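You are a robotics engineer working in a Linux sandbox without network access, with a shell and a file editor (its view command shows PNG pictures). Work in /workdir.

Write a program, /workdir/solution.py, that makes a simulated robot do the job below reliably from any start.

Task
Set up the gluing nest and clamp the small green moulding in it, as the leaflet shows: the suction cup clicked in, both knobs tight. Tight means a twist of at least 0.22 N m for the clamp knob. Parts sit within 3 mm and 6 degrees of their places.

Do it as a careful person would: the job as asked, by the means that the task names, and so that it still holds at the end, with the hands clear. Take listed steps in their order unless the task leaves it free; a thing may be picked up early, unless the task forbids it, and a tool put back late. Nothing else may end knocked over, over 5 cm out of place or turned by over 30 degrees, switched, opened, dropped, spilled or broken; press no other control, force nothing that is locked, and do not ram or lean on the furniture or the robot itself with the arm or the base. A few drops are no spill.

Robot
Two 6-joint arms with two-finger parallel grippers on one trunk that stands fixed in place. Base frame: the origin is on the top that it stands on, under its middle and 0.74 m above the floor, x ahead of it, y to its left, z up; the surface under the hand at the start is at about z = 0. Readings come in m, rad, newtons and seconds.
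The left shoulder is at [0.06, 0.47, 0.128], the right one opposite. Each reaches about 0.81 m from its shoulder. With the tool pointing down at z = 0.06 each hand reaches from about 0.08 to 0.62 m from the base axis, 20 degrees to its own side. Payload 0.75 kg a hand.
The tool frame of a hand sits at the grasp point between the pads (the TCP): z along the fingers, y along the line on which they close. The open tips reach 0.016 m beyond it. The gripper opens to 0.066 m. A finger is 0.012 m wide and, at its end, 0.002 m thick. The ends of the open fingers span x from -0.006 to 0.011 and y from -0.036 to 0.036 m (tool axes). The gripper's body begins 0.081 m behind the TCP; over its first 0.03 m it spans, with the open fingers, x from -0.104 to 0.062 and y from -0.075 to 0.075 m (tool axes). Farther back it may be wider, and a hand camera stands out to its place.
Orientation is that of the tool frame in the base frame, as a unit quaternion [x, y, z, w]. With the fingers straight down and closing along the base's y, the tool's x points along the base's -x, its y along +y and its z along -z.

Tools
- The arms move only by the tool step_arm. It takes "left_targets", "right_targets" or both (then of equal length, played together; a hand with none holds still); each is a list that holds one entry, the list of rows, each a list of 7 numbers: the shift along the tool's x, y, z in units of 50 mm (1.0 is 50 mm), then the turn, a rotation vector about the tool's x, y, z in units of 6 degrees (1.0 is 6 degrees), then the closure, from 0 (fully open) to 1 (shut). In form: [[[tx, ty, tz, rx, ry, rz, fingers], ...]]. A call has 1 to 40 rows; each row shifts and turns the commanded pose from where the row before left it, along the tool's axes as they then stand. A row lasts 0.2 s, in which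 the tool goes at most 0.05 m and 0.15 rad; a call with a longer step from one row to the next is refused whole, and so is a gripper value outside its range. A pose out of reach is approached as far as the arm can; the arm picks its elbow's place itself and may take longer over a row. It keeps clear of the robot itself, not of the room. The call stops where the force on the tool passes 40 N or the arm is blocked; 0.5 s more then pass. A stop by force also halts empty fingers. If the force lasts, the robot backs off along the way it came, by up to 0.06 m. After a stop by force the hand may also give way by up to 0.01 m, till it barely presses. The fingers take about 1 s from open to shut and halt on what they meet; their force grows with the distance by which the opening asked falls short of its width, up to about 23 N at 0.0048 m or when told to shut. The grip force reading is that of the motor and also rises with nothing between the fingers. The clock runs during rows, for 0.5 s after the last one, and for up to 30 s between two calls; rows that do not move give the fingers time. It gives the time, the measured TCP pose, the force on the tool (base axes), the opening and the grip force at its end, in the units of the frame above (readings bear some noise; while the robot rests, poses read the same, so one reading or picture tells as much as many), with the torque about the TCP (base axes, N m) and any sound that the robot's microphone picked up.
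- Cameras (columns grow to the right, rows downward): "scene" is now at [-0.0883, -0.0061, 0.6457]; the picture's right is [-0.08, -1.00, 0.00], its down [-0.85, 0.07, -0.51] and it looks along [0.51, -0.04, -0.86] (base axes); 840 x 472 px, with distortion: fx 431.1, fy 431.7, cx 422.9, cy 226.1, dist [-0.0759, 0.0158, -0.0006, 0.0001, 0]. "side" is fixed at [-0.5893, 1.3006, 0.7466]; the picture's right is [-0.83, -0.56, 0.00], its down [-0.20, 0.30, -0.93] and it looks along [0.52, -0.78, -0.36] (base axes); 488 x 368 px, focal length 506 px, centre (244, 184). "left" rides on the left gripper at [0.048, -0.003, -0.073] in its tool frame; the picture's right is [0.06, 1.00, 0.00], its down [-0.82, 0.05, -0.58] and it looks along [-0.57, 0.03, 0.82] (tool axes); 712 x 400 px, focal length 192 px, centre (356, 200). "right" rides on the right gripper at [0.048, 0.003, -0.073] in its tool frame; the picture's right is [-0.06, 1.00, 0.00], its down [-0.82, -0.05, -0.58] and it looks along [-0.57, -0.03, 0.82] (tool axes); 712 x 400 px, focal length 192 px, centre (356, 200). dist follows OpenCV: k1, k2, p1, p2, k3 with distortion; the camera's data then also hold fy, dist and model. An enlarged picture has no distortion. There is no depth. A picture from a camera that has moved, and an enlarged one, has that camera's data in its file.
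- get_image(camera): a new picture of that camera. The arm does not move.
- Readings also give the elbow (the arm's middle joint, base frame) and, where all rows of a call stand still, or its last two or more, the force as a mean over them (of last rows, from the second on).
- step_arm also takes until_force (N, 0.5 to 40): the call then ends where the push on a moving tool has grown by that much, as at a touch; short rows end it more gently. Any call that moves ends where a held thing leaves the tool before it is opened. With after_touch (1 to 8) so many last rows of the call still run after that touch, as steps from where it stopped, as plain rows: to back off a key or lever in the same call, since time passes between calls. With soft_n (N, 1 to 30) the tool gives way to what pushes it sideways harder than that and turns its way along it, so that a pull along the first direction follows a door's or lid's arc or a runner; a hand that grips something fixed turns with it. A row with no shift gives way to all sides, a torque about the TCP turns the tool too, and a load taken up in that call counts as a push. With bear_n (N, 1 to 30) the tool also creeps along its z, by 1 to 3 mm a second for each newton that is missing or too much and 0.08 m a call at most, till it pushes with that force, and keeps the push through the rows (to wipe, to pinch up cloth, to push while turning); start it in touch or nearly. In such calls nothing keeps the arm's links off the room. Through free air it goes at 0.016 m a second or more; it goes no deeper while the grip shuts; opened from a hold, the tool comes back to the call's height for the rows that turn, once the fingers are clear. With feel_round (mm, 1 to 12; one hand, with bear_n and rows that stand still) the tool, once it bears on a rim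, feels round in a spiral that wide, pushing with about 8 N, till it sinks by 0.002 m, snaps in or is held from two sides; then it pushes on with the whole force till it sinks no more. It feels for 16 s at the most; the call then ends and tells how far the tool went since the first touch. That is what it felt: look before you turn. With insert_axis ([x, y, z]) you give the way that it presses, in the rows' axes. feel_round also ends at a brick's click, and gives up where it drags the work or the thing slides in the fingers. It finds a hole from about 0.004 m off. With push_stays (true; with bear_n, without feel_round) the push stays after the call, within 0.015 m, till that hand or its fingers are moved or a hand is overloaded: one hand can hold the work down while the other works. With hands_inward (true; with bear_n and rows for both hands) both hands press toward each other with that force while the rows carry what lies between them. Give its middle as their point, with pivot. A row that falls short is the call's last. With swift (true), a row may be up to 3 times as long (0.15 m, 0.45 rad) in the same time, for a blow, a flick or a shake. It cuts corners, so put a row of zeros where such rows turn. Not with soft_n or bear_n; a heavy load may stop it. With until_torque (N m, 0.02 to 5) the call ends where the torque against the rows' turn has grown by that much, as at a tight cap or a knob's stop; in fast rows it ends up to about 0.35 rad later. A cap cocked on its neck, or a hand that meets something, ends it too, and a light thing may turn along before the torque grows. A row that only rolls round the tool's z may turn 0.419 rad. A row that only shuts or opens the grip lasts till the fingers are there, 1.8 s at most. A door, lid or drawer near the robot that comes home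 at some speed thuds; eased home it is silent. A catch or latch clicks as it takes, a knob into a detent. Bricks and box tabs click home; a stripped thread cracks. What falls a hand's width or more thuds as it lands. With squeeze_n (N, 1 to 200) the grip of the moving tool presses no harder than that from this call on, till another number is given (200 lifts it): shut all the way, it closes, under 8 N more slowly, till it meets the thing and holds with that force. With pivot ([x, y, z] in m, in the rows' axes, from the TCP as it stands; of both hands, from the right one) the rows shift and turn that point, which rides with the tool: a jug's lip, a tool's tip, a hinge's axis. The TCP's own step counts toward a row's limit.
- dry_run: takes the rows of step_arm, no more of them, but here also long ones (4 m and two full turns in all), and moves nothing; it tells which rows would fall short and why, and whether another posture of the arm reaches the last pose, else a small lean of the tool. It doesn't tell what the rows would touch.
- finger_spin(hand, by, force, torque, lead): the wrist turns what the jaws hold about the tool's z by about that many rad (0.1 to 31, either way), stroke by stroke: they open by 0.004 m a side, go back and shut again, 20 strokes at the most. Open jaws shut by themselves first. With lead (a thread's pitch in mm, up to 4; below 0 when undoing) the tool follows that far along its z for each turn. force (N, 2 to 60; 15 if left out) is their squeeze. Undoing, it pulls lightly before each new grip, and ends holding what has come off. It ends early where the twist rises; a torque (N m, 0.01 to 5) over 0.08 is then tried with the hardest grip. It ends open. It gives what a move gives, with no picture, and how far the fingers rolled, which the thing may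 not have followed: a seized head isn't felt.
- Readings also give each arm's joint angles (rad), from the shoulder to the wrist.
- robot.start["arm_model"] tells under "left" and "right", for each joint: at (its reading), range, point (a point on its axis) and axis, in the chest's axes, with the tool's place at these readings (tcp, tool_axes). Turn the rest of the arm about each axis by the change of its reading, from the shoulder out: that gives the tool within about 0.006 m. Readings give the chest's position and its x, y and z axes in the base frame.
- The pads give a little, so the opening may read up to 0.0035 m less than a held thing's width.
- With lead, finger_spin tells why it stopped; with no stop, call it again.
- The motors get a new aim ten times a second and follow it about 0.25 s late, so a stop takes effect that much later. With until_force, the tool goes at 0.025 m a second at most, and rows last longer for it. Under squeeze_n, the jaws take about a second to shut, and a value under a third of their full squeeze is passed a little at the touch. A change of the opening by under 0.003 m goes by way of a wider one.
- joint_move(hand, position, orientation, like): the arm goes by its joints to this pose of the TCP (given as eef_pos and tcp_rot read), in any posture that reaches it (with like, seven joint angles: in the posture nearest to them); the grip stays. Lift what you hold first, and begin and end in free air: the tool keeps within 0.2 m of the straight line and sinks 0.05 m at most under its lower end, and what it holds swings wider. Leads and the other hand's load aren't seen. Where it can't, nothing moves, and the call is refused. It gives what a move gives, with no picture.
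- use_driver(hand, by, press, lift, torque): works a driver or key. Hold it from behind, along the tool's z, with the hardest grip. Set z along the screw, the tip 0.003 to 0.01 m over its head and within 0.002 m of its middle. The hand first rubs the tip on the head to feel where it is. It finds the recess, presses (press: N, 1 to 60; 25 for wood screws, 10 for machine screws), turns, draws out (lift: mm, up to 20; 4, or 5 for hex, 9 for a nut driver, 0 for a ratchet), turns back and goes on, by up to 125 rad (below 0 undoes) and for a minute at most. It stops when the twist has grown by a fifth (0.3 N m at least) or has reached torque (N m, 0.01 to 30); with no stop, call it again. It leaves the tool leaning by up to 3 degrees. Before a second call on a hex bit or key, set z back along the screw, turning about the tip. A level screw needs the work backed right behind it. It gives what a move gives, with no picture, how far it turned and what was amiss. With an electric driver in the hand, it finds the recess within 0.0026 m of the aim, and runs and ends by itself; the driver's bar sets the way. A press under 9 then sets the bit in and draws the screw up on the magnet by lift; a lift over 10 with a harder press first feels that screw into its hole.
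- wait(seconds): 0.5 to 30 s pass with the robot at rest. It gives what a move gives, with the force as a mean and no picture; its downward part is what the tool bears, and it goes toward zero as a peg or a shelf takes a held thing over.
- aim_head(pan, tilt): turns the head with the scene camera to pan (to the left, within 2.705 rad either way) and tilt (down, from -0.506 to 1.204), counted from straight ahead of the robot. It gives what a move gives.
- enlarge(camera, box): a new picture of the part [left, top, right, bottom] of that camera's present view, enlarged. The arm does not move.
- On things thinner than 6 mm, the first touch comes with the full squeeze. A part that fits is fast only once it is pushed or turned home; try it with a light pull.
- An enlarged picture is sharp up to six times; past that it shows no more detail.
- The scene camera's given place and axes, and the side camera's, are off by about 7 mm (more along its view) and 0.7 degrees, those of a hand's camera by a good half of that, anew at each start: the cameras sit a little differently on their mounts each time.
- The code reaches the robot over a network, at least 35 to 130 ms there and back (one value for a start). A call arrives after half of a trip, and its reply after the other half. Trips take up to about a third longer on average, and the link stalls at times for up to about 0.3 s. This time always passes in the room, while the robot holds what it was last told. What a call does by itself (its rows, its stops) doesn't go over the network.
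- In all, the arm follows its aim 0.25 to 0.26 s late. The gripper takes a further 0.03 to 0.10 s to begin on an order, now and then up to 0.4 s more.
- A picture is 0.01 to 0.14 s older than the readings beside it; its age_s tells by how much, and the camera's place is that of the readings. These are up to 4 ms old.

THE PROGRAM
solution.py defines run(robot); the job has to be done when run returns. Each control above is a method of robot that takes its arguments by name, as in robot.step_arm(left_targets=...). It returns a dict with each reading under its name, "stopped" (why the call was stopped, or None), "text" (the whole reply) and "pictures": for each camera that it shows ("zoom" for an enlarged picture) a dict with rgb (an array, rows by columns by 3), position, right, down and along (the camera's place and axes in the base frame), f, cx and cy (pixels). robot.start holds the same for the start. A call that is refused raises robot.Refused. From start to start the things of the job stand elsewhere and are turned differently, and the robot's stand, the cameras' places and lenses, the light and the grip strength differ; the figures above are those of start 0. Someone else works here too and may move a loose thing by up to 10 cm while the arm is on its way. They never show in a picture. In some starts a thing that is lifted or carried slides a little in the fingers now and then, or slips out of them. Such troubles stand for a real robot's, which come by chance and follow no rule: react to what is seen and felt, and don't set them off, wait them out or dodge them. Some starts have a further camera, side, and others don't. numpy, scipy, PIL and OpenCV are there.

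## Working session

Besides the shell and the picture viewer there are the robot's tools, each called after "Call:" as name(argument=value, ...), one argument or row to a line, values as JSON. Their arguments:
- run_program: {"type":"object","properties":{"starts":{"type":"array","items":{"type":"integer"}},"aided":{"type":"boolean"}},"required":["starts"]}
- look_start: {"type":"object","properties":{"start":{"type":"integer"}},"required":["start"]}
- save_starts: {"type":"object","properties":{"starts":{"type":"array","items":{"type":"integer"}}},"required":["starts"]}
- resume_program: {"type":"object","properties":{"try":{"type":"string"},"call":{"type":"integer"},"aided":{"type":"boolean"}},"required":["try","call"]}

Start 0 reads:
clock: 0.0
left_eef_pos: [0.3144, 0.164, 0.2707]
left_tcp_rot: [0.001, 1.0, 0.006, -0.004]
left_contact_force: [0.1, 0.0, -0.4]
left_ft_torque: [0.02, -0.03, 0.05]
left_width: 0.0661
left_gripper_force: 0.0
left_joint angles: [0.878, 0.159, 0.0, 1.225, 0.0, 1.773, 0.874]
left_elbow: [0.1281, 0.388, 0.415]
right_eef_pos: [0.327, -0.1358, 0.2681]
right_tcp_rot: [-0.001, 1.0, -0.004, -0.004]
right_contact_force: [0.3, 0.7, 0.3]
right_ft_torque: [-0.01, 0.03, 0.02]
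right_width: 0.0661
right_gripper_force: 0.1
right_joint angles: [0.895, 0.271, 0.0, 1.077, 0.0, 1.806, 0.894]
right_elbow: [0.146, -0.3629, 0.4012]
chest position: [0.0001, -0.0001, 0.1282]
chest axes: [[1.0, 0.0004, 0.0], [-0.0004, 1.0, 0.0], [0.0, 0.0, 1.0]]
head pan, tilt: [-0.086, 1.031]
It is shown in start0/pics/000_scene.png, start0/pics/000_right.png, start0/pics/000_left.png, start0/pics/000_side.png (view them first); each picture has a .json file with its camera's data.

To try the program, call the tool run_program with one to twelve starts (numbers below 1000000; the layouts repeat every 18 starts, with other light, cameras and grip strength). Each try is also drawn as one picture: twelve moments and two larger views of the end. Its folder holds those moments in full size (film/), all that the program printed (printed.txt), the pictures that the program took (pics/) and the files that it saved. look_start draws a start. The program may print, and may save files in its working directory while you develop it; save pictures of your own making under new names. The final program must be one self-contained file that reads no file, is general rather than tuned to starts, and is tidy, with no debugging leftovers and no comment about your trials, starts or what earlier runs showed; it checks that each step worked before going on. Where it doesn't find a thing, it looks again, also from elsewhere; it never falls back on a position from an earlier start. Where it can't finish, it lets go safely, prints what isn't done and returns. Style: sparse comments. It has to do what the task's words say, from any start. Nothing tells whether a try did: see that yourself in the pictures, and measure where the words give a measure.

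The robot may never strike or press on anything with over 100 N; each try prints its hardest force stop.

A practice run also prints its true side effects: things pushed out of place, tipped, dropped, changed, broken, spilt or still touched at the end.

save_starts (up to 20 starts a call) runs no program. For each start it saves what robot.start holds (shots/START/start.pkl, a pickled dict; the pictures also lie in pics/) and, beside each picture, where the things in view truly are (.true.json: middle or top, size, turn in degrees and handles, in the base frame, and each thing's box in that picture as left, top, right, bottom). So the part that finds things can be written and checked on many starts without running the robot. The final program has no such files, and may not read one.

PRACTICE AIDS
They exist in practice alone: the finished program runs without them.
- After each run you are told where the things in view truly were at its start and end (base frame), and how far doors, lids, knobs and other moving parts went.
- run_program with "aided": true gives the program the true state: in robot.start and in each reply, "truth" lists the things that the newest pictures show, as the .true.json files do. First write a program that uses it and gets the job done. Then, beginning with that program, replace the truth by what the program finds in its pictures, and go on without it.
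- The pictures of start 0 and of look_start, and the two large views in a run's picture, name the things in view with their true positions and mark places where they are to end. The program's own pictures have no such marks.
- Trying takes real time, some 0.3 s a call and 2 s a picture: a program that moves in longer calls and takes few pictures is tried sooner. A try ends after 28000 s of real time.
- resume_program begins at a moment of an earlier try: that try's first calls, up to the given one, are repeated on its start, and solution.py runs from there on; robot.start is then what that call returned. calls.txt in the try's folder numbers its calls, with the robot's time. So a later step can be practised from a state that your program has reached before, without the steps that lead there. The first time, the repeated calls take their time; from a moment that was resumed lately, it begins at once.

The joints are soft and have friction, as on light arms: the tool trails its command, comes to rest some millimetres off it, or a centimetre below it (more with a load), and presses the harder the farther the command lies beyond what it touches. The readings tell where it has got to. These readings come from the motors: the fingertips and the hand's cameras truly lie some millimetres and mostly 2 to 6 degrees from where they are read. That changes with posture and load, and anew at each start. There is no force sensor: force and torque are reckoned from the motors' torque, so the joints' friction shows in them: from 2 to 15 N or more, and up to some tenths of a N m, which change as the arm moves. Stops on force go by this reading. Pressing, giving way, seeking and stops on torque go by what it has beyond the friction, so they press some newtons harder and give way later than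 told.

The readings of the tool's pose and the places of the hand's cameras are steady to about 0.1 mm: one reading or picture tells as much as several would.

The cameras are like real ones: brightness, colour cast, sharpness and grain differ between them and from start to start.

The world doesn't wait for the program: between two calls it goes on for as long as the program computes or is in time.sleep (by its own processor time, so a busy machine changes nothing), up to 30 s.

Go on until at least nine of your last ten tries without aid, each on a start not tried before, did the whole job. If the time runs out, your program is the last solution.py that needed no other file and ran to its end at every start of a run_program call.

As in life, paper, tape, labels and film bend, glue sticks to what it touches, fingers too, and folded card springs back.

```bash
cd /workdir; ls -laR . | head -60; nproc; free -g; python3 -c "import numpy, scipy, cv2, PIL; print(numpy.__version__, scipy.__version__, cv2.__version__, PIL.__version__)"; python3 --version; pip list 2>/dev/null
```

```text
.:
total 16
drwxr-xr-x  4 agent agent 4096 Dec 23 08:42 .
drwxr-xr-x 22 root  root  4096 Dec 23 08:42 ..
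drwxr-xr-x  2 agent agent 4096 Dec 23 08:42 pics
drwxr-xr-x  3 agent agent 4096 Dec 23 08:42 start0

./pics:
total 8
drwxr-xr-x 2 agent agent 4096 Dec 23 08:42 .
drwxr-xr-x 4 agent agent 4096 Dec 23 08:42 ..

./start0:
total 12
drwxr-xr-x 3 agent agent 4096 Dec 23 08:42 .
drwxr-xr-x 4 agent agent 4096 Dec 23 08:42 ..
drwxr-xr-x 2 agent agent 4096 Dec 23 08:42 pics

./start0/pics:
total 1648
drwxr-xr-x 2 agent agent   4096 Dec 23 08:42 .
drwxr-xr-x 3 agent agent   4096 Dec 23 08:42 ..
-rw-r--r-- 1 agent agent    197 Jan  1  1970 000_left.json
-rw-r--r-- 1 agent agent 448011 Jan  1  1970 000_left.png
-rw-r--r-- 1 agent agent    196 Jan  1  1970 000_right.json
-rw-r--r-- 1 agent agent 409725 Jan  1  1970 000_right.png
-rw-r--r-- 1 agent agent    280 Jan  1  1970 000_scene.json
-rw-r--r-- 1 agent agent 530741 Jan  1  1970 000_scene.png
-rw-r--r-- 1 agent agent    200 Jan  1  1970 000_side.json
-rw-r--r-- 1 agent agent 264547 Jan  1  1970 000_side.png
2
               total        used        free      shared  buff/cache   available
Mem:               3           0           3           0           0           3
Swap:              0           0           0
2.3.5 1.16.1 4.12.0 12.3.0
Python 3.13.15
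```

View /workdir/start0/pics/000_scene.png

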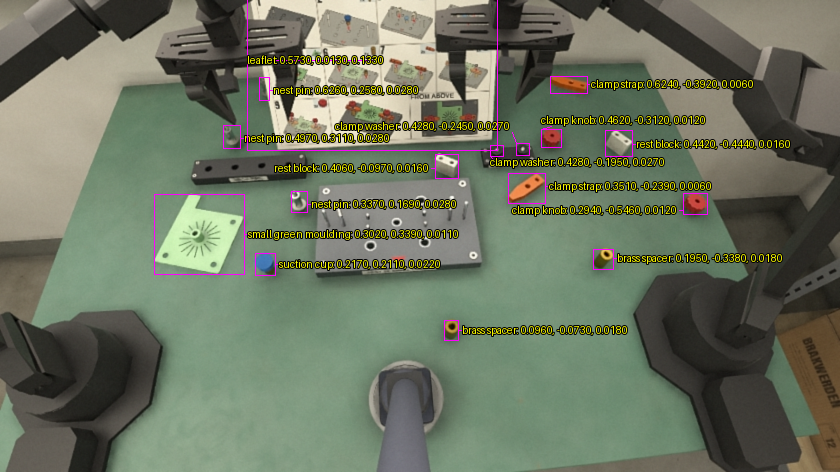

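View /workdir/start0/pics/000_right.png

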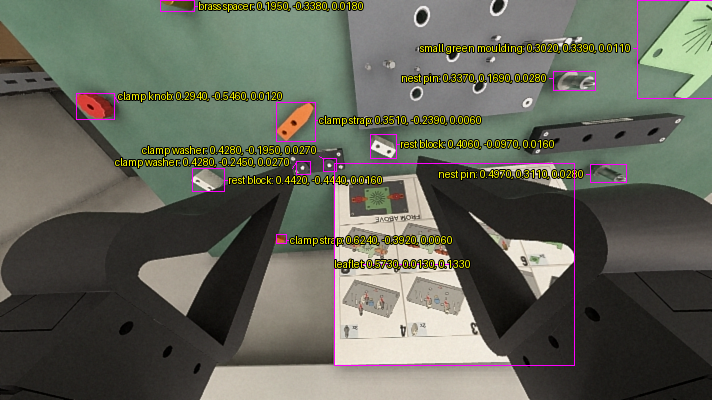

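View /workdir/start0/pics/000_left.png

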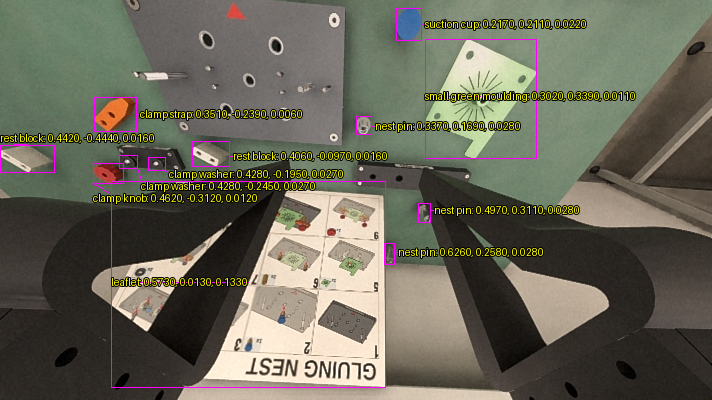

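View /workdir/start0/pics/000_side.png

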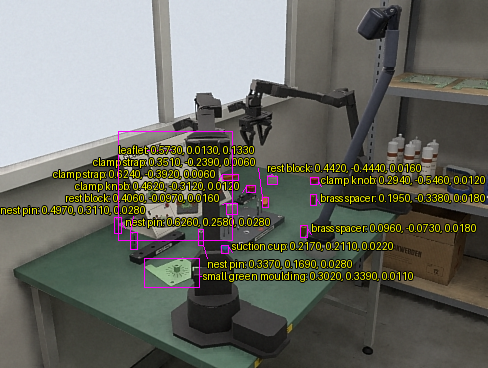

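Call:
save_starts(
  starts=[0,1,2,3,4,5,6,7,8,9,10,11,12,13,14,15,16,17],
)

```text
shots/0: start.pkl, pics/000_scene.true.json, pics/000_right.true.json, pics/000_left.true.json, pics/000_side.true.json
shots/1: start.pkl, pics/000_scene.true.json, pics/000_right.true.json, pics/000_left.true.json, pics/000_side.true.json
shots/2: start.pkl, pics/000_scene.true.json, pics/000_right.true.json, pics/000_left.true.json, pics/000_side.true.json
shots/3: start.pkl, pics/000_scene.true.json, pics/000_right.true.json, pics/000_left.true.json, pics/000_side.true.json
shots/4: start.pkl, pics/000_scene.true.json, pics/000_right.true.json, pics/000_left.true.json, pics/000_side.true.json
shots/5: start.pkl, pics/000_scene.true.json, pics/000_right.true.json, pics/000_left.true.json, pics/000_side.true.json
shots/6: start.pkl, pics/000_scene.true.json, pics/000_right.true.json, pics/000_left.true.json, pics/000_side.true.json
shots/7: start.pkl, pics/000_scene.true.json, pics/000_right.true.json, pics/000_left.true.json, pics/000_side.true.json
shots/8: start.pkl, pics/000_scene.true.json, pics/000_right.true.json, pics/000_left.true.json, pics/000_side.true.json
shots/9: start.pkl, pics/000_scene.true.json, pics/000_right.true.json, pics/000_left.true.json, pics/000_side.true.json
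shots/10: start.pkl, pics/000_scene.true.json, pics/000_right.true.json, pics/000_left.true.json, pics/000_side.true.json
shots/11: start.pkl, pics/000_scene.true.json, pics/000_right.true.json, pics/000_left.true.json, pics/000_side.true.json
shots/12: start.pkl, pics/000_scene.true.json, pics/000_right.true.json, pics/000_left.true.json, pics/000_side.true.json
shots/13: start.pkl, pics/000_scene.true.json, pics/000_right.true.json, pics/000_left.true.json, pics/000_side.true.json
shots/14: start.pkl, pics/000_scene.true.json, pics/000_right.true.json, pics/000_left.true.json, pics/000_side.true.json
shots/15: start.pkl, pics/000_scene.true.json, pics/000_right.true.json, pics/000_left.true.json, pics/000_side.true.json
shots/16: start.pkl, pics/000_scene.true.json, pics/000_right.true.json, pics/000_left.true.json, pics/000_side.true.json
shots/17: start.pkl, pics/000_scene.true.json, pics/000_right.true.json, pics/000_left.true.json, pics/000_side.true.json
```

```bash
cd /workdir; cat start0/pics/*.json; ls -R shots | head -40
```

```text
{"position": [0.2681, 0.1613, 0.3443], "right": [-0.0584, 0.9982, 0.014], "down": [0.8207, 0.0401, 0.5701], "along": [0.5684, 0.0448, -0.8215], "f": 191.9, "cx": 356.0, "cy": 200.0, "age_s": 0.031}{"position": [0.28, -0.1319, 0.3416], "right": [0.0579, 0.9983, -0.0073], "down": [0.8196, -0.0434, 0.5713], "along": [0.57, -0.039, -0.8207], "f": 191.9, "cx": 356.0, "cy": 200.0, "age_s": 0.032}{"position": [-0.0883, -0.0061, 0.6457], "right": [-0.0847, -0.9964, 0.0], "down": [-0.8547, 0.0726, -0.5141], "along": [0.5122, -0.0435, -0.8577], "f": 431.1, "cx": 422.9, "cy": 226.1, "fy": 431.7, "dist": [-0.0759, 0.0158, -0.0006, 0.0001, 0], "model": "radial", "age_s": 0.045}{"position": [-0.5893, 1.3006, 0.7466], "right": [-0.8312, -0.5559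, 0.0], "down": [-0.1984, 0.2966, -0.9342], "along": [0.5193, -0.7765, -0.3568], "f": 505.5, "cx": 244.0, "cy": 184.0, "age_s": 0.041}shots:
0
1
10
11
12
13
14
15
16
17
2
3
4
5
6
7
8
9

shots/0:
pics
start.pkl

shots/0/pics:
000_left.json
000_left.png
000_left.true.json
000_right.json
000_right.png
000_right.true.json
000_scene.json
000_scene.png
000_scene.true.json
000_side.json
000_side.png
000_side.true.json

shots/1:
pics
```

```bash
cd /workdir; cat shots/0/pics/000_scene.true.json; echo; python3 -c "
import pickle
d=pickle.load(open('shots/0/start.pkl','rb'))
for k,v in d.items():
    if k=='pictures':
        for c,p in v.items(): print(c,{a:(b if a!='rgb' else b.shape) for a,b in p.items()})
    else: print(k,v)
"
```

```text
{"time_s": 0.0, "things": [{"name": "nest pin", "centre": [0.626, 0.258, 0.028], "size": [0.024, 0.024, 0.057], "yaw": 131.0, "tilt": 0, "foot_top_z": [0.0, 0.057], "box": [259, 77, 269, 100]}, {"name": "nest pin", "centre": [0.497, 0.311, 0.028], "size": [0.024, 0.024, 0.057], "yaw": -48.0, "tilt": 0, "foot_top_z": [0.0, 0.057], "box": [223, 125, 240, 148]}, {"name": "nest pin", "centre": [0.337, 0.169, 0.028], "size": [0.024, 0.024, 0.057], "yaw": 140.0, "tilt": 0, "foot_top_z": [0.0, 0.057], "box": [291, 191, 307, 212]}, {"name": "small green moulding", "centre": [0.302, 0.339, 0.011], "size": [0.12, 0.14, 0.021], "yaw": -105.0, "tilt": 0, "foot_top_z": [0.0, 0.021], "box": [154, 194, 244, 274]}, {"name": "rest block", "centre": [0.406, -0.097, 0.016], "size": [0.016, 0.04, 0.032], "yaw": -31.0, "tilt": 0, "foot_top_z": [0.0, 0.032], "box": [435, 154, 458, 178]}, {"name": "brass spacer", "centre": [0.096, -0.073, 0.018], "size": [0.02, 0.02, 0.035], "yaw": 148.0, "tilt": 0, "foot_top_z": [0.0, 0.035], "box": [444, 320, 458, 340]}, {"name":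 "clamp strap", "centre": [0.624, -0.392, 0.006], "size": [0.077, 0.022, 0.012], "yaw": -112.0, "tilt": 0, "foot_top_z": [0.0, 0.012], "box": [550, 76, 587, 93]}, {"name": "clamp washer", "centre": [0.428, -0.195, 0.027], "size": [0.024, 0.024, 0.005], "yaw": -90.0, "tilt": 0, "foot_top_z": [0.024, 0.029], "box": [490, 145, 503, 156]}, {"name": "rest block", "centre": [0.442, -0.444, 0.016], "size": [0.016, 0.04, 0.032], "yaw": 127.0, "tilt": 0, "foot_top_z": [0.0, 0.032], "box": [605, 130, 632, 156]}, {"name": "brass spacer", "centre": [0.195, -0.338, 0.018], "size": [0.02, 0.02, 0.035], "yaw": 94.0, "tilt": 0, "foot_top_z": [0.0, 0.035], "box": [593, 249, 613, 269]}, {"name": "clamp strap", "centre": [0.351, -0.239, 0.006], "size": [0.077, 0.022, 0.012], "yaw": -57.0, "tilt": 0, "foot_top_z": [0.0, 0.012], "box": [508, 173, 545, 203]}, {"name": "clamp washer", "centre": [0.428, -0.245, 0.027], "size": [0.024, 0.024, 0.005], "yaw": -90.0, "tilt": 0, "foot_top_z": [0.024, 0.029], "box": [516, 143, 529, 155]}, {"name": "suction cup", "centre": [0.217, 0.211, 0.022], "size": [0.028, 0.028, 0.043], "yaw": -57.0, "tilt": 0, "foot_top_z": [0.0, 0.043], "box": [255, 253, 275, 275]}, {"name": "clamp knob", "centre": [0.462, -0.312, 0.012], "size": [0.036, 0.036, 0.023], "yaw": -94.0, "tilt": 0, "foot_top_z": [0.0, 0.023], "box": [541, 129, 561, 147]}, {"name": "clamp knob", "centre": [0.294, -0.546, 0.012], "size": [0.036, 0.036, 0.023], "yaw": -99.0, "tilt": 0, "foot_top_z": [0.0, 0.023], "box": [683, 193, 707, 214]}, {"name": "leaflet", "centre": [0.573, 0.013, 0.133], "size": [0.42, 0.193, 0.265], "yaw": -90.0, "tilt": 0, "foot_top_z": [0.0, 0.265], "box": [247, -32, 497, 150]}]}
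stopped None
text clock: 0.0
left_eef_pos: [0.3144, 0.164, 0.2707]
left_tcp_rot: [0.001, 1.0, 0.006, -0.004]
left_contact_force: [0.1, 0.0, -0.4]
left_ft_torque: [0.02, -0.03, 0.05]
left_width: 0.0661
left_gripper_force: 0.0
left_joint angles: [0.878, 0.159, 0.0, 1.225, 0.0, 1.773, 0.874]
left_elbow: [0.1281, 0.388, 0.415]
right_eef_pos: [0.327, -0.1358, 0.2681]
right_tcp_rot: [-0.001, 1.0, -0.004, -0.004]
right_contact_force: [0.3, 0.7, 0.3]
right_ft_torque: [-0.01, 0.03, 0.02]
right_width: 0.0661
right_gripper_force: 0.1
right_joint angles: [0.895, 0.271, 0.0, 1.077, 0.0, 1.806, 0.894]
right_elbow: [0.146, -0.3629, 0.4012]
chest position: [0.0001, -0.0001, 0.1282]
chest axes: [[1.0, 0.0004, 0.0], [-0.0004, 1.0, 0.0], [0.0, 0.0, 1.0]]
head pan, tilt: [-0.086, 1.031]
clock 0.0
left_eef_pos [0.3144, 0.164, 0.2707]
left_tcp_rot [0.001, 1.0, 0.006, -0.004]
left_contact_force [0.1, 0.0, -0.4]
left_ft_torque [0.02, -0.03, 0.05]
left_width 0.0661
left_gripper_force 0.0
left_joint angles [0.878, 0.159, 0.0, 1.225, 0.0, 1.773, 0.874]
left_elbow [0.1281, 0.388, 0.415]
right_eef_pos [0.327, -0.1358, 0.2681]
right_tcp_rot [-0.001, 1.0, -0.004, -0.004]
right_contact_force [0.3, 0.7, 0.3]
right_ft_torque [-0.01, 0.03, 0.02]
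right_width 0.0661
right_gripper_force 0.1
right_joint angles [0.895, 0.271, 0.0, 1.077, 0.0, 1.806, 0.894]
right_elbow [0.146, -0.3629, 0.4012]
chest position [0.0001, -0.0001, 0.1282]
chest axes [[1.0, 0.0004, 0.0], [-0.0004, 1.0, 0.0], [0.0, 0.0, 1.0]]
head pan, tilt [-0.086, 1.031]
scene {'position': array([-0.0883, -0.0061,  0.6457]), 'right': array([-0.0847, -0.9964,  0.    ]), 'down': array([-0.8547,  0.0726, -0.5141]), 'along': array([ 0.5122, -0.0435, -0.8577]), 'f': 431.1, 'cx': 422.9, 'cy': 226.1, 'fy': 431.7, 'dist': array([-0.0759,  0.0158, -0.0006,  0.0001,  0.    ]), 'model': 'radial', 'age_s': 0.045, 'rgb': (472, 840, 3)}
right {'position': array([ 0.28  , -0.1319,  0.3416]), 'right': array([ 0.0579,  0.9983, -0.0073]), 'down': array([ 0.8196, -0.0434,  0.5713]), 'along': array([ 0.57  , -0.039 , -0.8207]), 'f': 191.9, 'cx': 356.0, 'cy': 200.0, 'age_s': 0.032, 'rgb': (400, 712, 3)}
left {'position': array([0.2681, 0.1613, 0.3443]), 'right': array([-0.0584,  0.9982,  0.014 ]), 'down': array([0.8207, 0.0401, 0.5701]), 'along': array([ 0.5684,  0.0448, -0.8215]), 'f': 191.9, 'cx': 356.0, 'cy': 200.0, 'age_s': 0.031, 'rgb': (400, 712, 3)}
side {'position': array([-0.5893,  1.3006,  0.7466]), 'right': array([-0.8312, -0.5559,  0.    ]), 'down': array([-0.1984,  0.2966, -0.9342]), 'along': array([ 0.5193, -0.7765, -0.3568]), 'f': 505.5, 'cx': 244.0, 'cy': 184.0, 'age_s': 0.041, 'rgb': (368, 488, 3)}
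arm_model {'left': {'at': [0.87755, 0.15882, 0.0, 1.22522, -0.00052, 1.77256, 0.87476], 'range': [[-3.05433, 3.05433], [-1.81514, 1.22173], [0.0, 0.0], [0.03491, 3.10669], [-3.05433, 3.05433], [-1.8326, 2.19911], [-3.05433, 3.05433]], 'point': [[0.06, 0.47, -0.048], [0.06, 0.47, 0.0], [0.06, 0.47, 0.0], [0.1279, 0.3883, 0.2868], [0.2535, 0.2371, 0.324], [0.3163, 0.1616, 0.3426], [0.3153, 0.1628, 0.2379]], 'axis': [[0.0, 0.0, -1.0], [0.7691, 0.6391, 0.0], [0.0, 0.0, 0.0], [0.7691, 0.6391, 0.0], [-0.628, 0.7557, -0.1858], [0.7691, 0.6392, 0.0005], [0.009, -0.0117, 0.9999]], 'slides': [False, False, False, False, False, False, False], 'tcp': [0.3145, 0.1639, 0.1429], 'tool_axes': [[-1.0, 0.0017, 0.0083], [0.0018, 0.9999, 0.0117], [-0.0082, 0.0117, -0.9999]]}, 'right': {'at': [0.89605, 0.27053, 0.0, 1.07669, 0.00017, 1.80572, 0.89396], 'range': [[-3.05433, 3.05433], [-1.81514, 1.22173], [0.0, 0.0], [0.03491, 3.10669], [-3.05433, 3.05433], [-1.8326, 2.19911], [-3.05433, 3.05433]], 'point': [[0.06, -0.47, -0.048], [0.06, -0.47, 0.0], [0.06, -0.47, 0.0], [0.1459, -0.3626, 0.2732], [0.2678, -0.2103, 0.3176], [0.3287, -0.1341, 0.3397], [0.3279, -0.1351, 0.235]], 'axis': [[0.0, 0.0, 1.0], [-0.7809, 0.6247, 0.0], [0.0, 0.0, 0.0], [-0.7809, 0.6247, 0.0], [0.6091, 0.7615, 0.2217], [-0.7809, 0.6246, 0.0002], [-0.0073, -0.0088, -0.9999]], 'slides': [False, False, False, False, False, False, False], 'tcp': [0.3273, -0.1359, 0.14], 'tool_axes': [[-1.0, -0.0014, 0.0065], [-0.0014, 1.0, -0.0088], [-0.0065, -0.0088, -0.9999]]}}
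```

Call:
look_start(
  start=1,
)

```text
clock: 0.0
left_eef_pos: [0.3159, 0.1607, 0.2477]
left_tcp_rot: [0.001, 1.0, 0.005, -0.004]
left_contact_force: [-0.4, 0.0, 0.0]
left_ft_torque: [0.01, 0.02, 0.02]
left_width: 0.0659
left_gripper_force: 0.0
left_joint angles: [0.88, 0.157, 0.0, 1.307, 0.0, 1.691, 0.878]
left_elbow: [0.1271, 0.3891, 0.415]
right_eef_pos: [0.3229, -0.1448, 0.2477]
right_tcp_rot: [-0.001, 1.0, -0.004, -0.004]
right_contact_force: [-0.2, 0.1, -0.1]
right_ft_torque: [-0.01, -0.02, 0.06]
right_width: 0.0659
right_gripper_force: 0.0
right_joint angles: [0.89, 0.22, 0.0, 1.218, 0.002, 1.716, 0.888]
right_elbow: [0.1381, -0.3741, 0.4082]
chest position: [0.0001, 0.0001, 0.1279]
chest axes: [[1.0, 0.0, 0.0], [0.0, 1.0, 0.0], [0.0, 0.0, 1.0]]
head pan, tilt: [-0.244, 1.089]
pictures: runs/002_start1/pics/000_scene.png, runs/002_start1/pics/000_right.png, runs/002_start1/pics/000_left.png, runs/002_start1/pics/000_side.png
```

```bash
cd /workdir; python3 -c "
import cv2, numpy as np
for a in range(0,18,6):
    ims=[cv2.imread(f'shots/{i}/pics/000_scene.png') for i in range(a,a+6)]
    ims=[cv2.resize(i,(840,472)) for i in ims]
    m=np.vstack([np.hstack(ims[j:j+2]) for j in (0,2,4)])
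    cv2.imwrite(f'pics/m{a}.png',m)
"
```

```text
(no output)
```

View /workdir/pics/m0.png

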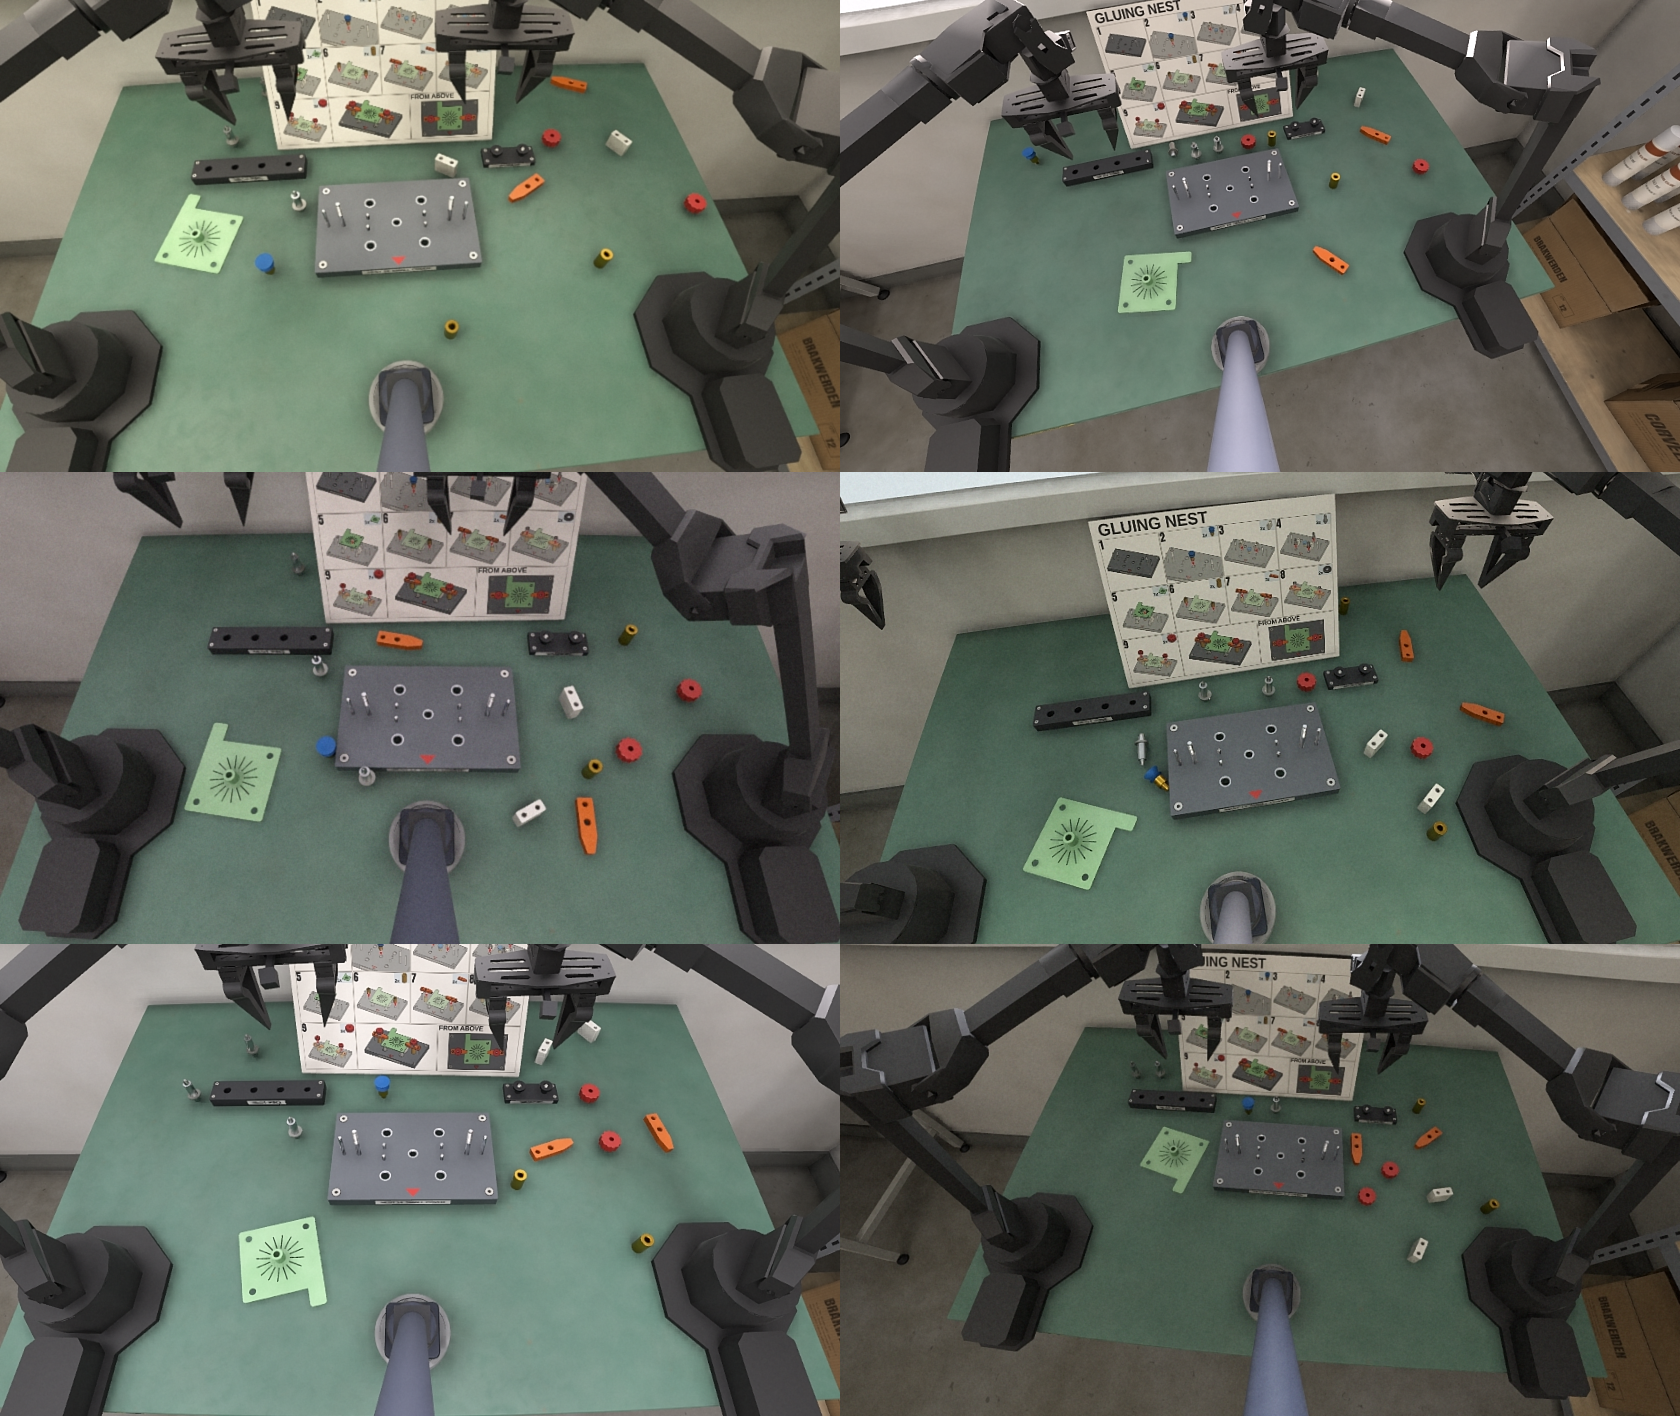

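View /workdir/pics/m6.png

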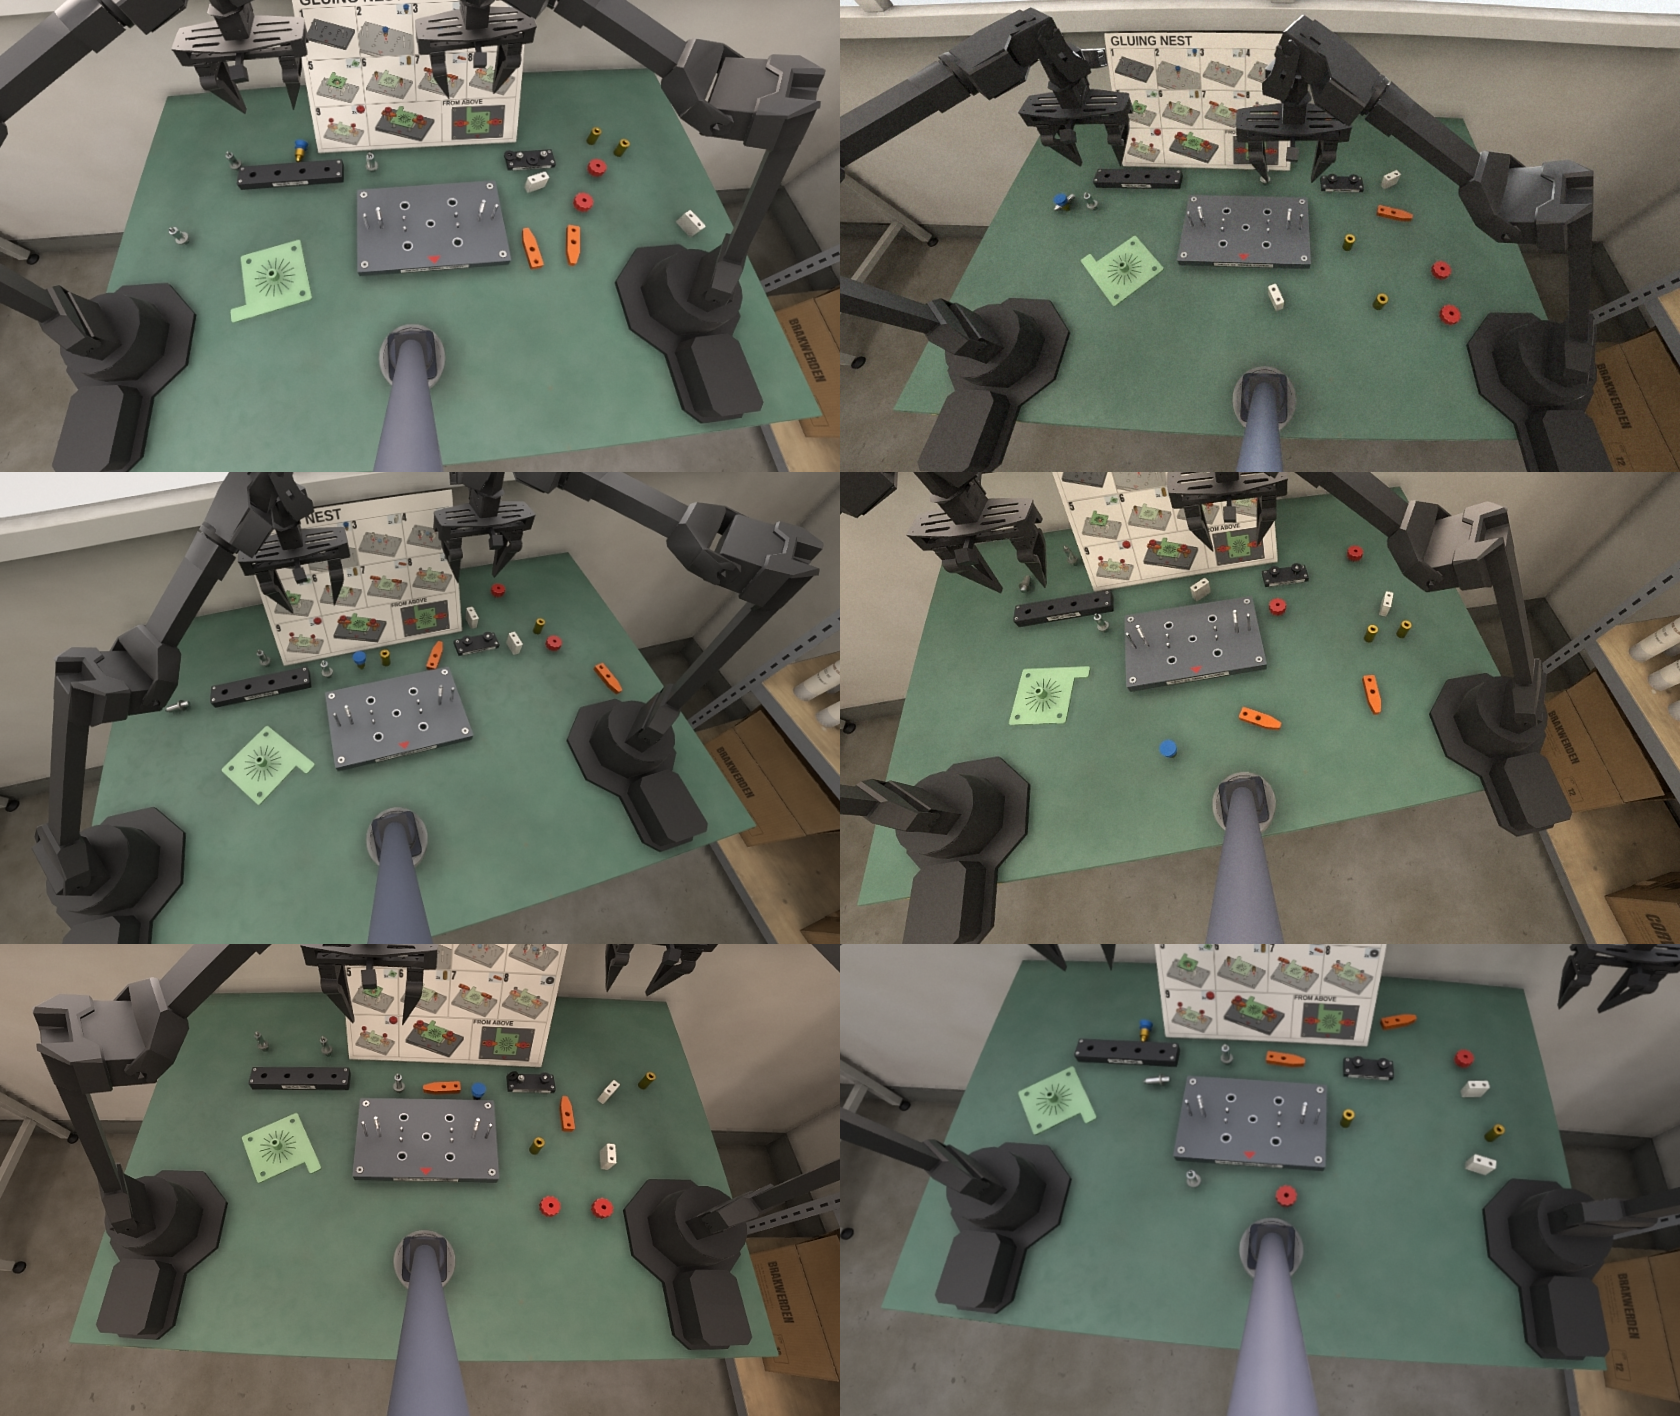

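View /workdir/pics/m12.png

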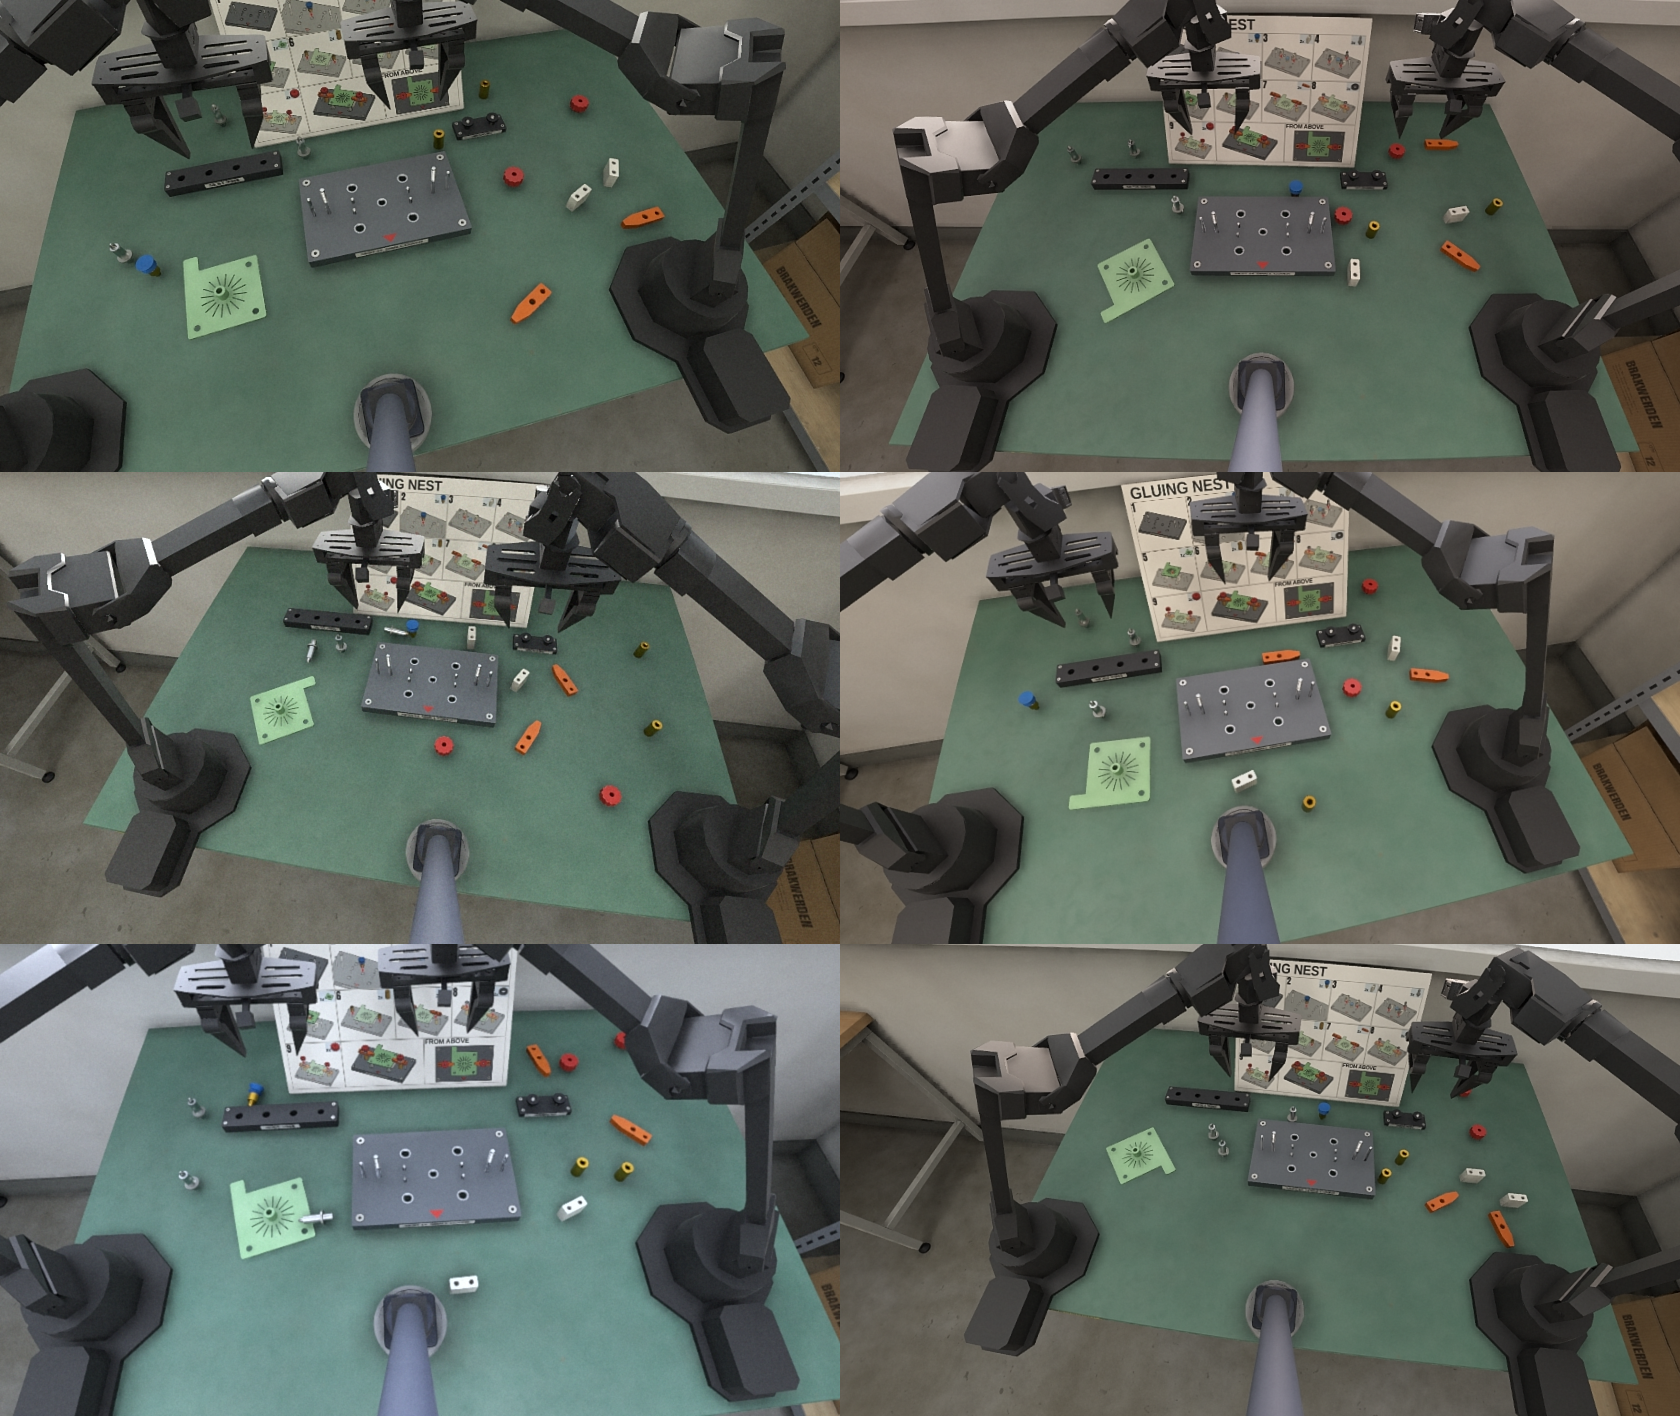

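```bash
cd /workdir; cat > listtruth.py <<'E'
import json,glob,sys
for s in range(18):
    seen={}
    for f in glob.glob(f'shots/{s}/pics/*.true.json'):
        for t in json.load(open(f))['things']:
            seen[(t['name'],tuple(t['centre']))]=t
    print('start',s,len(seen))
    out=[]
    for k in sorted(seen):
        t=seen[k]
        if t['name']=='leaflet':
            out.append(f"leaf {t['centre'][0]:.3f},{t['centre'][1]:.3f},y{t['yaw']:.0f}")
            continue
        out.append(f"{t['name'].split()[-1][:4]} {t['centre'][0]*1000:.0f},{t['centre'][1]*1000:.0f}"+(f" T{t['tilt']} z{t['centre'][2]}" if t['tilt'] else ''))
    print('  ','; '.join(out))
E
python3 listtruth.py
```

```text
start 0 16
   spac 96,-73; spac 195,-338; knob 294,-546; knob 462,-312; stra 351,-239; stra 624,-392; wash 428,-245; wash 428,-195; leaf 0.573,0.013,y-90; pin 337,169; pin 497,311; pin 626,258; bloc 406,-97; bloc 442,-444; moul 302,339; cup 217,211
start 1 16
   spac 300,-283; spac 457,-179; knob 290,-498; knob 464,-122; stra 125,-212; stra 417,-438; wash 478,-295; wash 478,-245; leaf 0.626,-0.046,y-90; pin 457,8; pin 462,-47; pin 494,62 T99 z0.01; bloc 545,-447; bloc 660,-346; moul 168,138; cup 551,400
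start 2 16
   spac 103,-240; spac 340,-339; knob 133,-301; knob 236,-422; stra 24,-225; stra 330,49; wash 328,-245; wash 328,-195; leaf 0.471,-0.026,y-88; pin 88,87; pin 267,176; pin 485,244; bloc 39,-142; bloc 212,-223; moul 101,288; cup 127,146
start 3 16
   spac 61,-312; spac 562,-308; knob 202,-344; knob 373,-180; stra 256,-488; stra 439,-406; wash 378,-295; wash 378,-245; leaf 0.525,-0.050,y-88; pin 282,131 T99 z0.01; pin 366,-105; pin 374,12; bloc 112,-323; bloc 223,-267; moul 137,227; cup 219,102 T81 z0.01
start 4 16
   spac 126,-353; spac 238,-172; knob 314,-344; knob 421,-329; stra 305,-242; stra 339,-446; wash 428,-245; wash 428,-195; leaf 0.573,0.003,y-92; pin 336,205; pin 422,408; pin 534,319; bloc 525,-258; bloc 589,-364; moul 100,199; cup 425,55
start 5 16
   spac 203,-439; spac 456,-325; knob 208,-182; knob 274,-237; stra 327,-169; stra 370,-337; wash 428,-245; wash 428,-195; leaf 0.564,0.044,y-90; pin 420,19; pin 506,381; pin 511,319; bloc 101,-274; bloc 223,-337; moul 272,239; cup 411,83
start 6 16
   spac 386,-467; spac 422,-417; knob 263,-348; knob 341,-400; stra 179,-308; stra 180,-229; wash 370,-271; wash 386,-227; leaf 0.527,-0.042,y-91; pin 246,414; pin 380,56; pin 409,336; bloc 199,-547; bloc 315,-267; moul 159,248; cup 433,206 T81 z0.01
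start 7 16
   spac 177,-214; spac 307,-166; knob 155,-344; knob 248,-349; stra 393,-282; stra 677,-167; wash 478,-195; wash 478,-145; leaf 0.619,0.162,y-91; pin 392,406; pin 400,481 T99 z0.01; pin 478,13; bloc 182,-16; bloc 487,-286; moul 249,305; cup 387,471
start 8 16
   spac 381,-56; spac 384,-428; knob 330,-443; knob 526,-378; stra 213,-526; stra 368,-169; wash 378,-295; wash 378,-245; leaf 0.523,-0.040,y-90; pin 372,402 T99 z0.01; pin 375,75; pin 441,208; bloc 351,-352; bloc 450,-281; moul 193,215; cup 380,0
start 9 16
   spac 284,-377; spac 286,-306; knob 388,-134; knob 509,-341; stra 148,-53; stra 159,-272; wash 478,-195; wash 478,-145; leaf 0.618,0.049,y-89; pin 407,231; pin 571,415 T99 z0.01; pin 615,306; bloc 355,-364; bloc 464,21; moul 274,341; cup 112,111
start 10 16
   spac 223,-212; spac 385,-471; knob 101,-321; knob 103,-224; stra 305,-286; stra 360,-30; wash 378,-245; wash 384,-179 T32 z0.02; leaf 0.525,-0.041,y-92; pin 355,58; pin 450,220; pin 464,366; bloc 204,-350; bloc 354,-380; moul 208,285; cup 335,-102
start 11 16
   spac 246,-402; spac 253,-124; knob 96,-19; knob 415,-366; stra 385,-3; stra 507,-240; wash 378,-195; wash 378,-145; leaf 0.528,0.042,y-89; pin 112,142; pin 315,247 T99 z0.01; pin 372,114; bloc 181,-367; bloc 342,-378; moul 252,440; cup 431,294 T81 z0.01
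start 12 16
   spac 455,-181; spac 566,-308; knob 340,-290; knob 486,-487; stra 108,-235; stra 207,-482; wash 478,-295; wash 478,-245; leaf 0.631,-0.046,y-89; pin 337,383; pin 487,70; pin 614,226; bloc 269,-385; bloc 307,-467; moul 250,226; cup 299,334
start 13 16
   spac 294,-217; spac 351,-485; knob 329,-163; knob 508,-306; stra 240,-387; stra 539,-422; wash 428,-245; wash 428,-195; leaf 0.569,0.003,y-91; pin 345,175; pin 483,430; pin 501,296; bloc 203,-169; bloc 332,-397; moul 194,254; cup 384,-67
start 14 16
   spac 284,-400; spac 487,-412; knob 136,-297; knob 193,10; stra 239,-154; stra 386,-230; wash 478,-195; wash 478,-145; leaf 0.619,0.060,y-88; pin 383,333 T99 z0.01; pin 401,265; pin 466,151 T99 z0.01; bloc 364,-133; bloc 467,-23; moul 236,340; cup 465,112
start 15 16
   spac 38,-114; spac 181,-315; knob 244,-252; knob 501,-376; stra 248,-422; stra 346,-132; wash 378,-295; wash 378,-245; leaf 0.528,-0.089,y-90; pin 276,235; pin 434,165; pin 509,277; bloc 96,-16; bloc 320,-368; moul 159,217; cup 316,367
start 16 16
   spac 223,-377; spac 237,-301; knob 476,-340; knob 532,-474; stra 316,-422; stra 491,-285; wash 378,-295; wash 378,-245; leaf 0.530,0.001,y-91; pin 173,144 T93 z0.011; pin 245,357; pin 395,374; bloc 52,-80; bloc 162,-271; moul 197,222; cup 428,279 T81 z0.01
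start 17 16
   spac 303,-207; spac 357,-249; knob 458,-444; knob 595,-434; stra 213,-453; stra 265,-334; wash 478,-295; wash 478,-245; leaf 0.617,-0.050,y-90; pin 324,150; pin 365,182; pin 438,5; bloc 279,-487; bloc 331,-406; moul 288,340; cup 460,-67
```

```bash
cd /workdir; cat > solution.py <<'E'
import numpy as np, cv2, json
def save(name, r, key):
    p = r['pictures'][key]
    cv2.imwrite(name + '.png', p['rgb'][:, :, ::-1])
    json.dump({k: (np.asarray(v).tolist() if not isinstance(v, str) else v) for k, v in p.items() if k != 'rgb'}, open(name + '.json', 'w'))
def run(robot):
    print([a for a in dir(robot) if not a.startswith('__')])
    print(json.dumps(robot.start.get('truth')))
    r = robot.step_arm(left_targets=[[[0.2, 0.6, 0, 0, 0, 0, 0]] * 8], right_targets=[[[0.2, -0.6, 0, 0, 0, 0, 0]] * 8])
    print(r['text']); print(r.keys(), r['pictures'].keys())
    r = robot.aim_head(pan=0.0, tilt=0.7)
    print(r['text'])
    r = robot.get_image(camera='scene')
    print(r['text'])
    p = r['pictures']['scene']
    def proj(X):
        d = np.array(X) - p['position']
        return np.array([p['cx'] + p['f'] * d @ p['right'] / (d @ p['along']), p['cy'] + p['f'] * d @ p['down'] / (d @ p['along'])])
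    leaf = [t for t in robot.start['truth'] if t['name'] == 'leaflet'][0] if isinstance(robot.start['truth'], list) else None
    c = np.array(leaf['centre'])
    a = proj(c + [0.09, 0.21, 0.13]); b = proj(c + [-0.09, -0.21, -0.13])
    print(a, b)
    r = robot.enlarge(camera='scene', box=[int(a[0]) - 10, int(a[1]) - 10, int(b[0]) + 10, int(b[1]) + 10])
    print(r['text'], r['pictures']['zoom']['rgb'].shape)
    w = (b[0] - a[0]); h = b[1] - a[1]
    for i in range(2):
        for j in range(3):
            x0 = a[0] + w * i / 2; y0 = a[1] + h * (0.08 + 0.3 * j)
            r = robot.enlarge(camera='scene', box=[int(x0) - 8, int(y0) - 4, int(x0 + w / 2) + 8, int(y0 + h * 0.33) + 4])
            print(r['pictures']['zoom']['rgb'].shape, r['clock'] if 'clock' in r else None)
    r = robot.aim_head(pan=0.0, tilt=1.05)
    r = robot.get_image(camera='scene')
    p = r['pictures']['scene']
    for t in robot.start['truth'] + [dict(name='plate', centre=[0.225, 0, 0.02])]:
        if t['name'] == 'leaflet': continue
        q = proj(t['centre'])
        s = 90 if t['name'] == 'plate' else 50 if 'mould' in t['name'] else 25
        r = robot.enlarge(camera='scene', box=[int(q[0]) - s, int(q[1]) - s, int(q[0]) + s, int(q[1]) + s])
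        print(t['name'], r['pictures']['zoom']['rgb'].shape, r['pictures']['zoom']['f'])
    print(r['text'])
E
```

```text
(no output)
```

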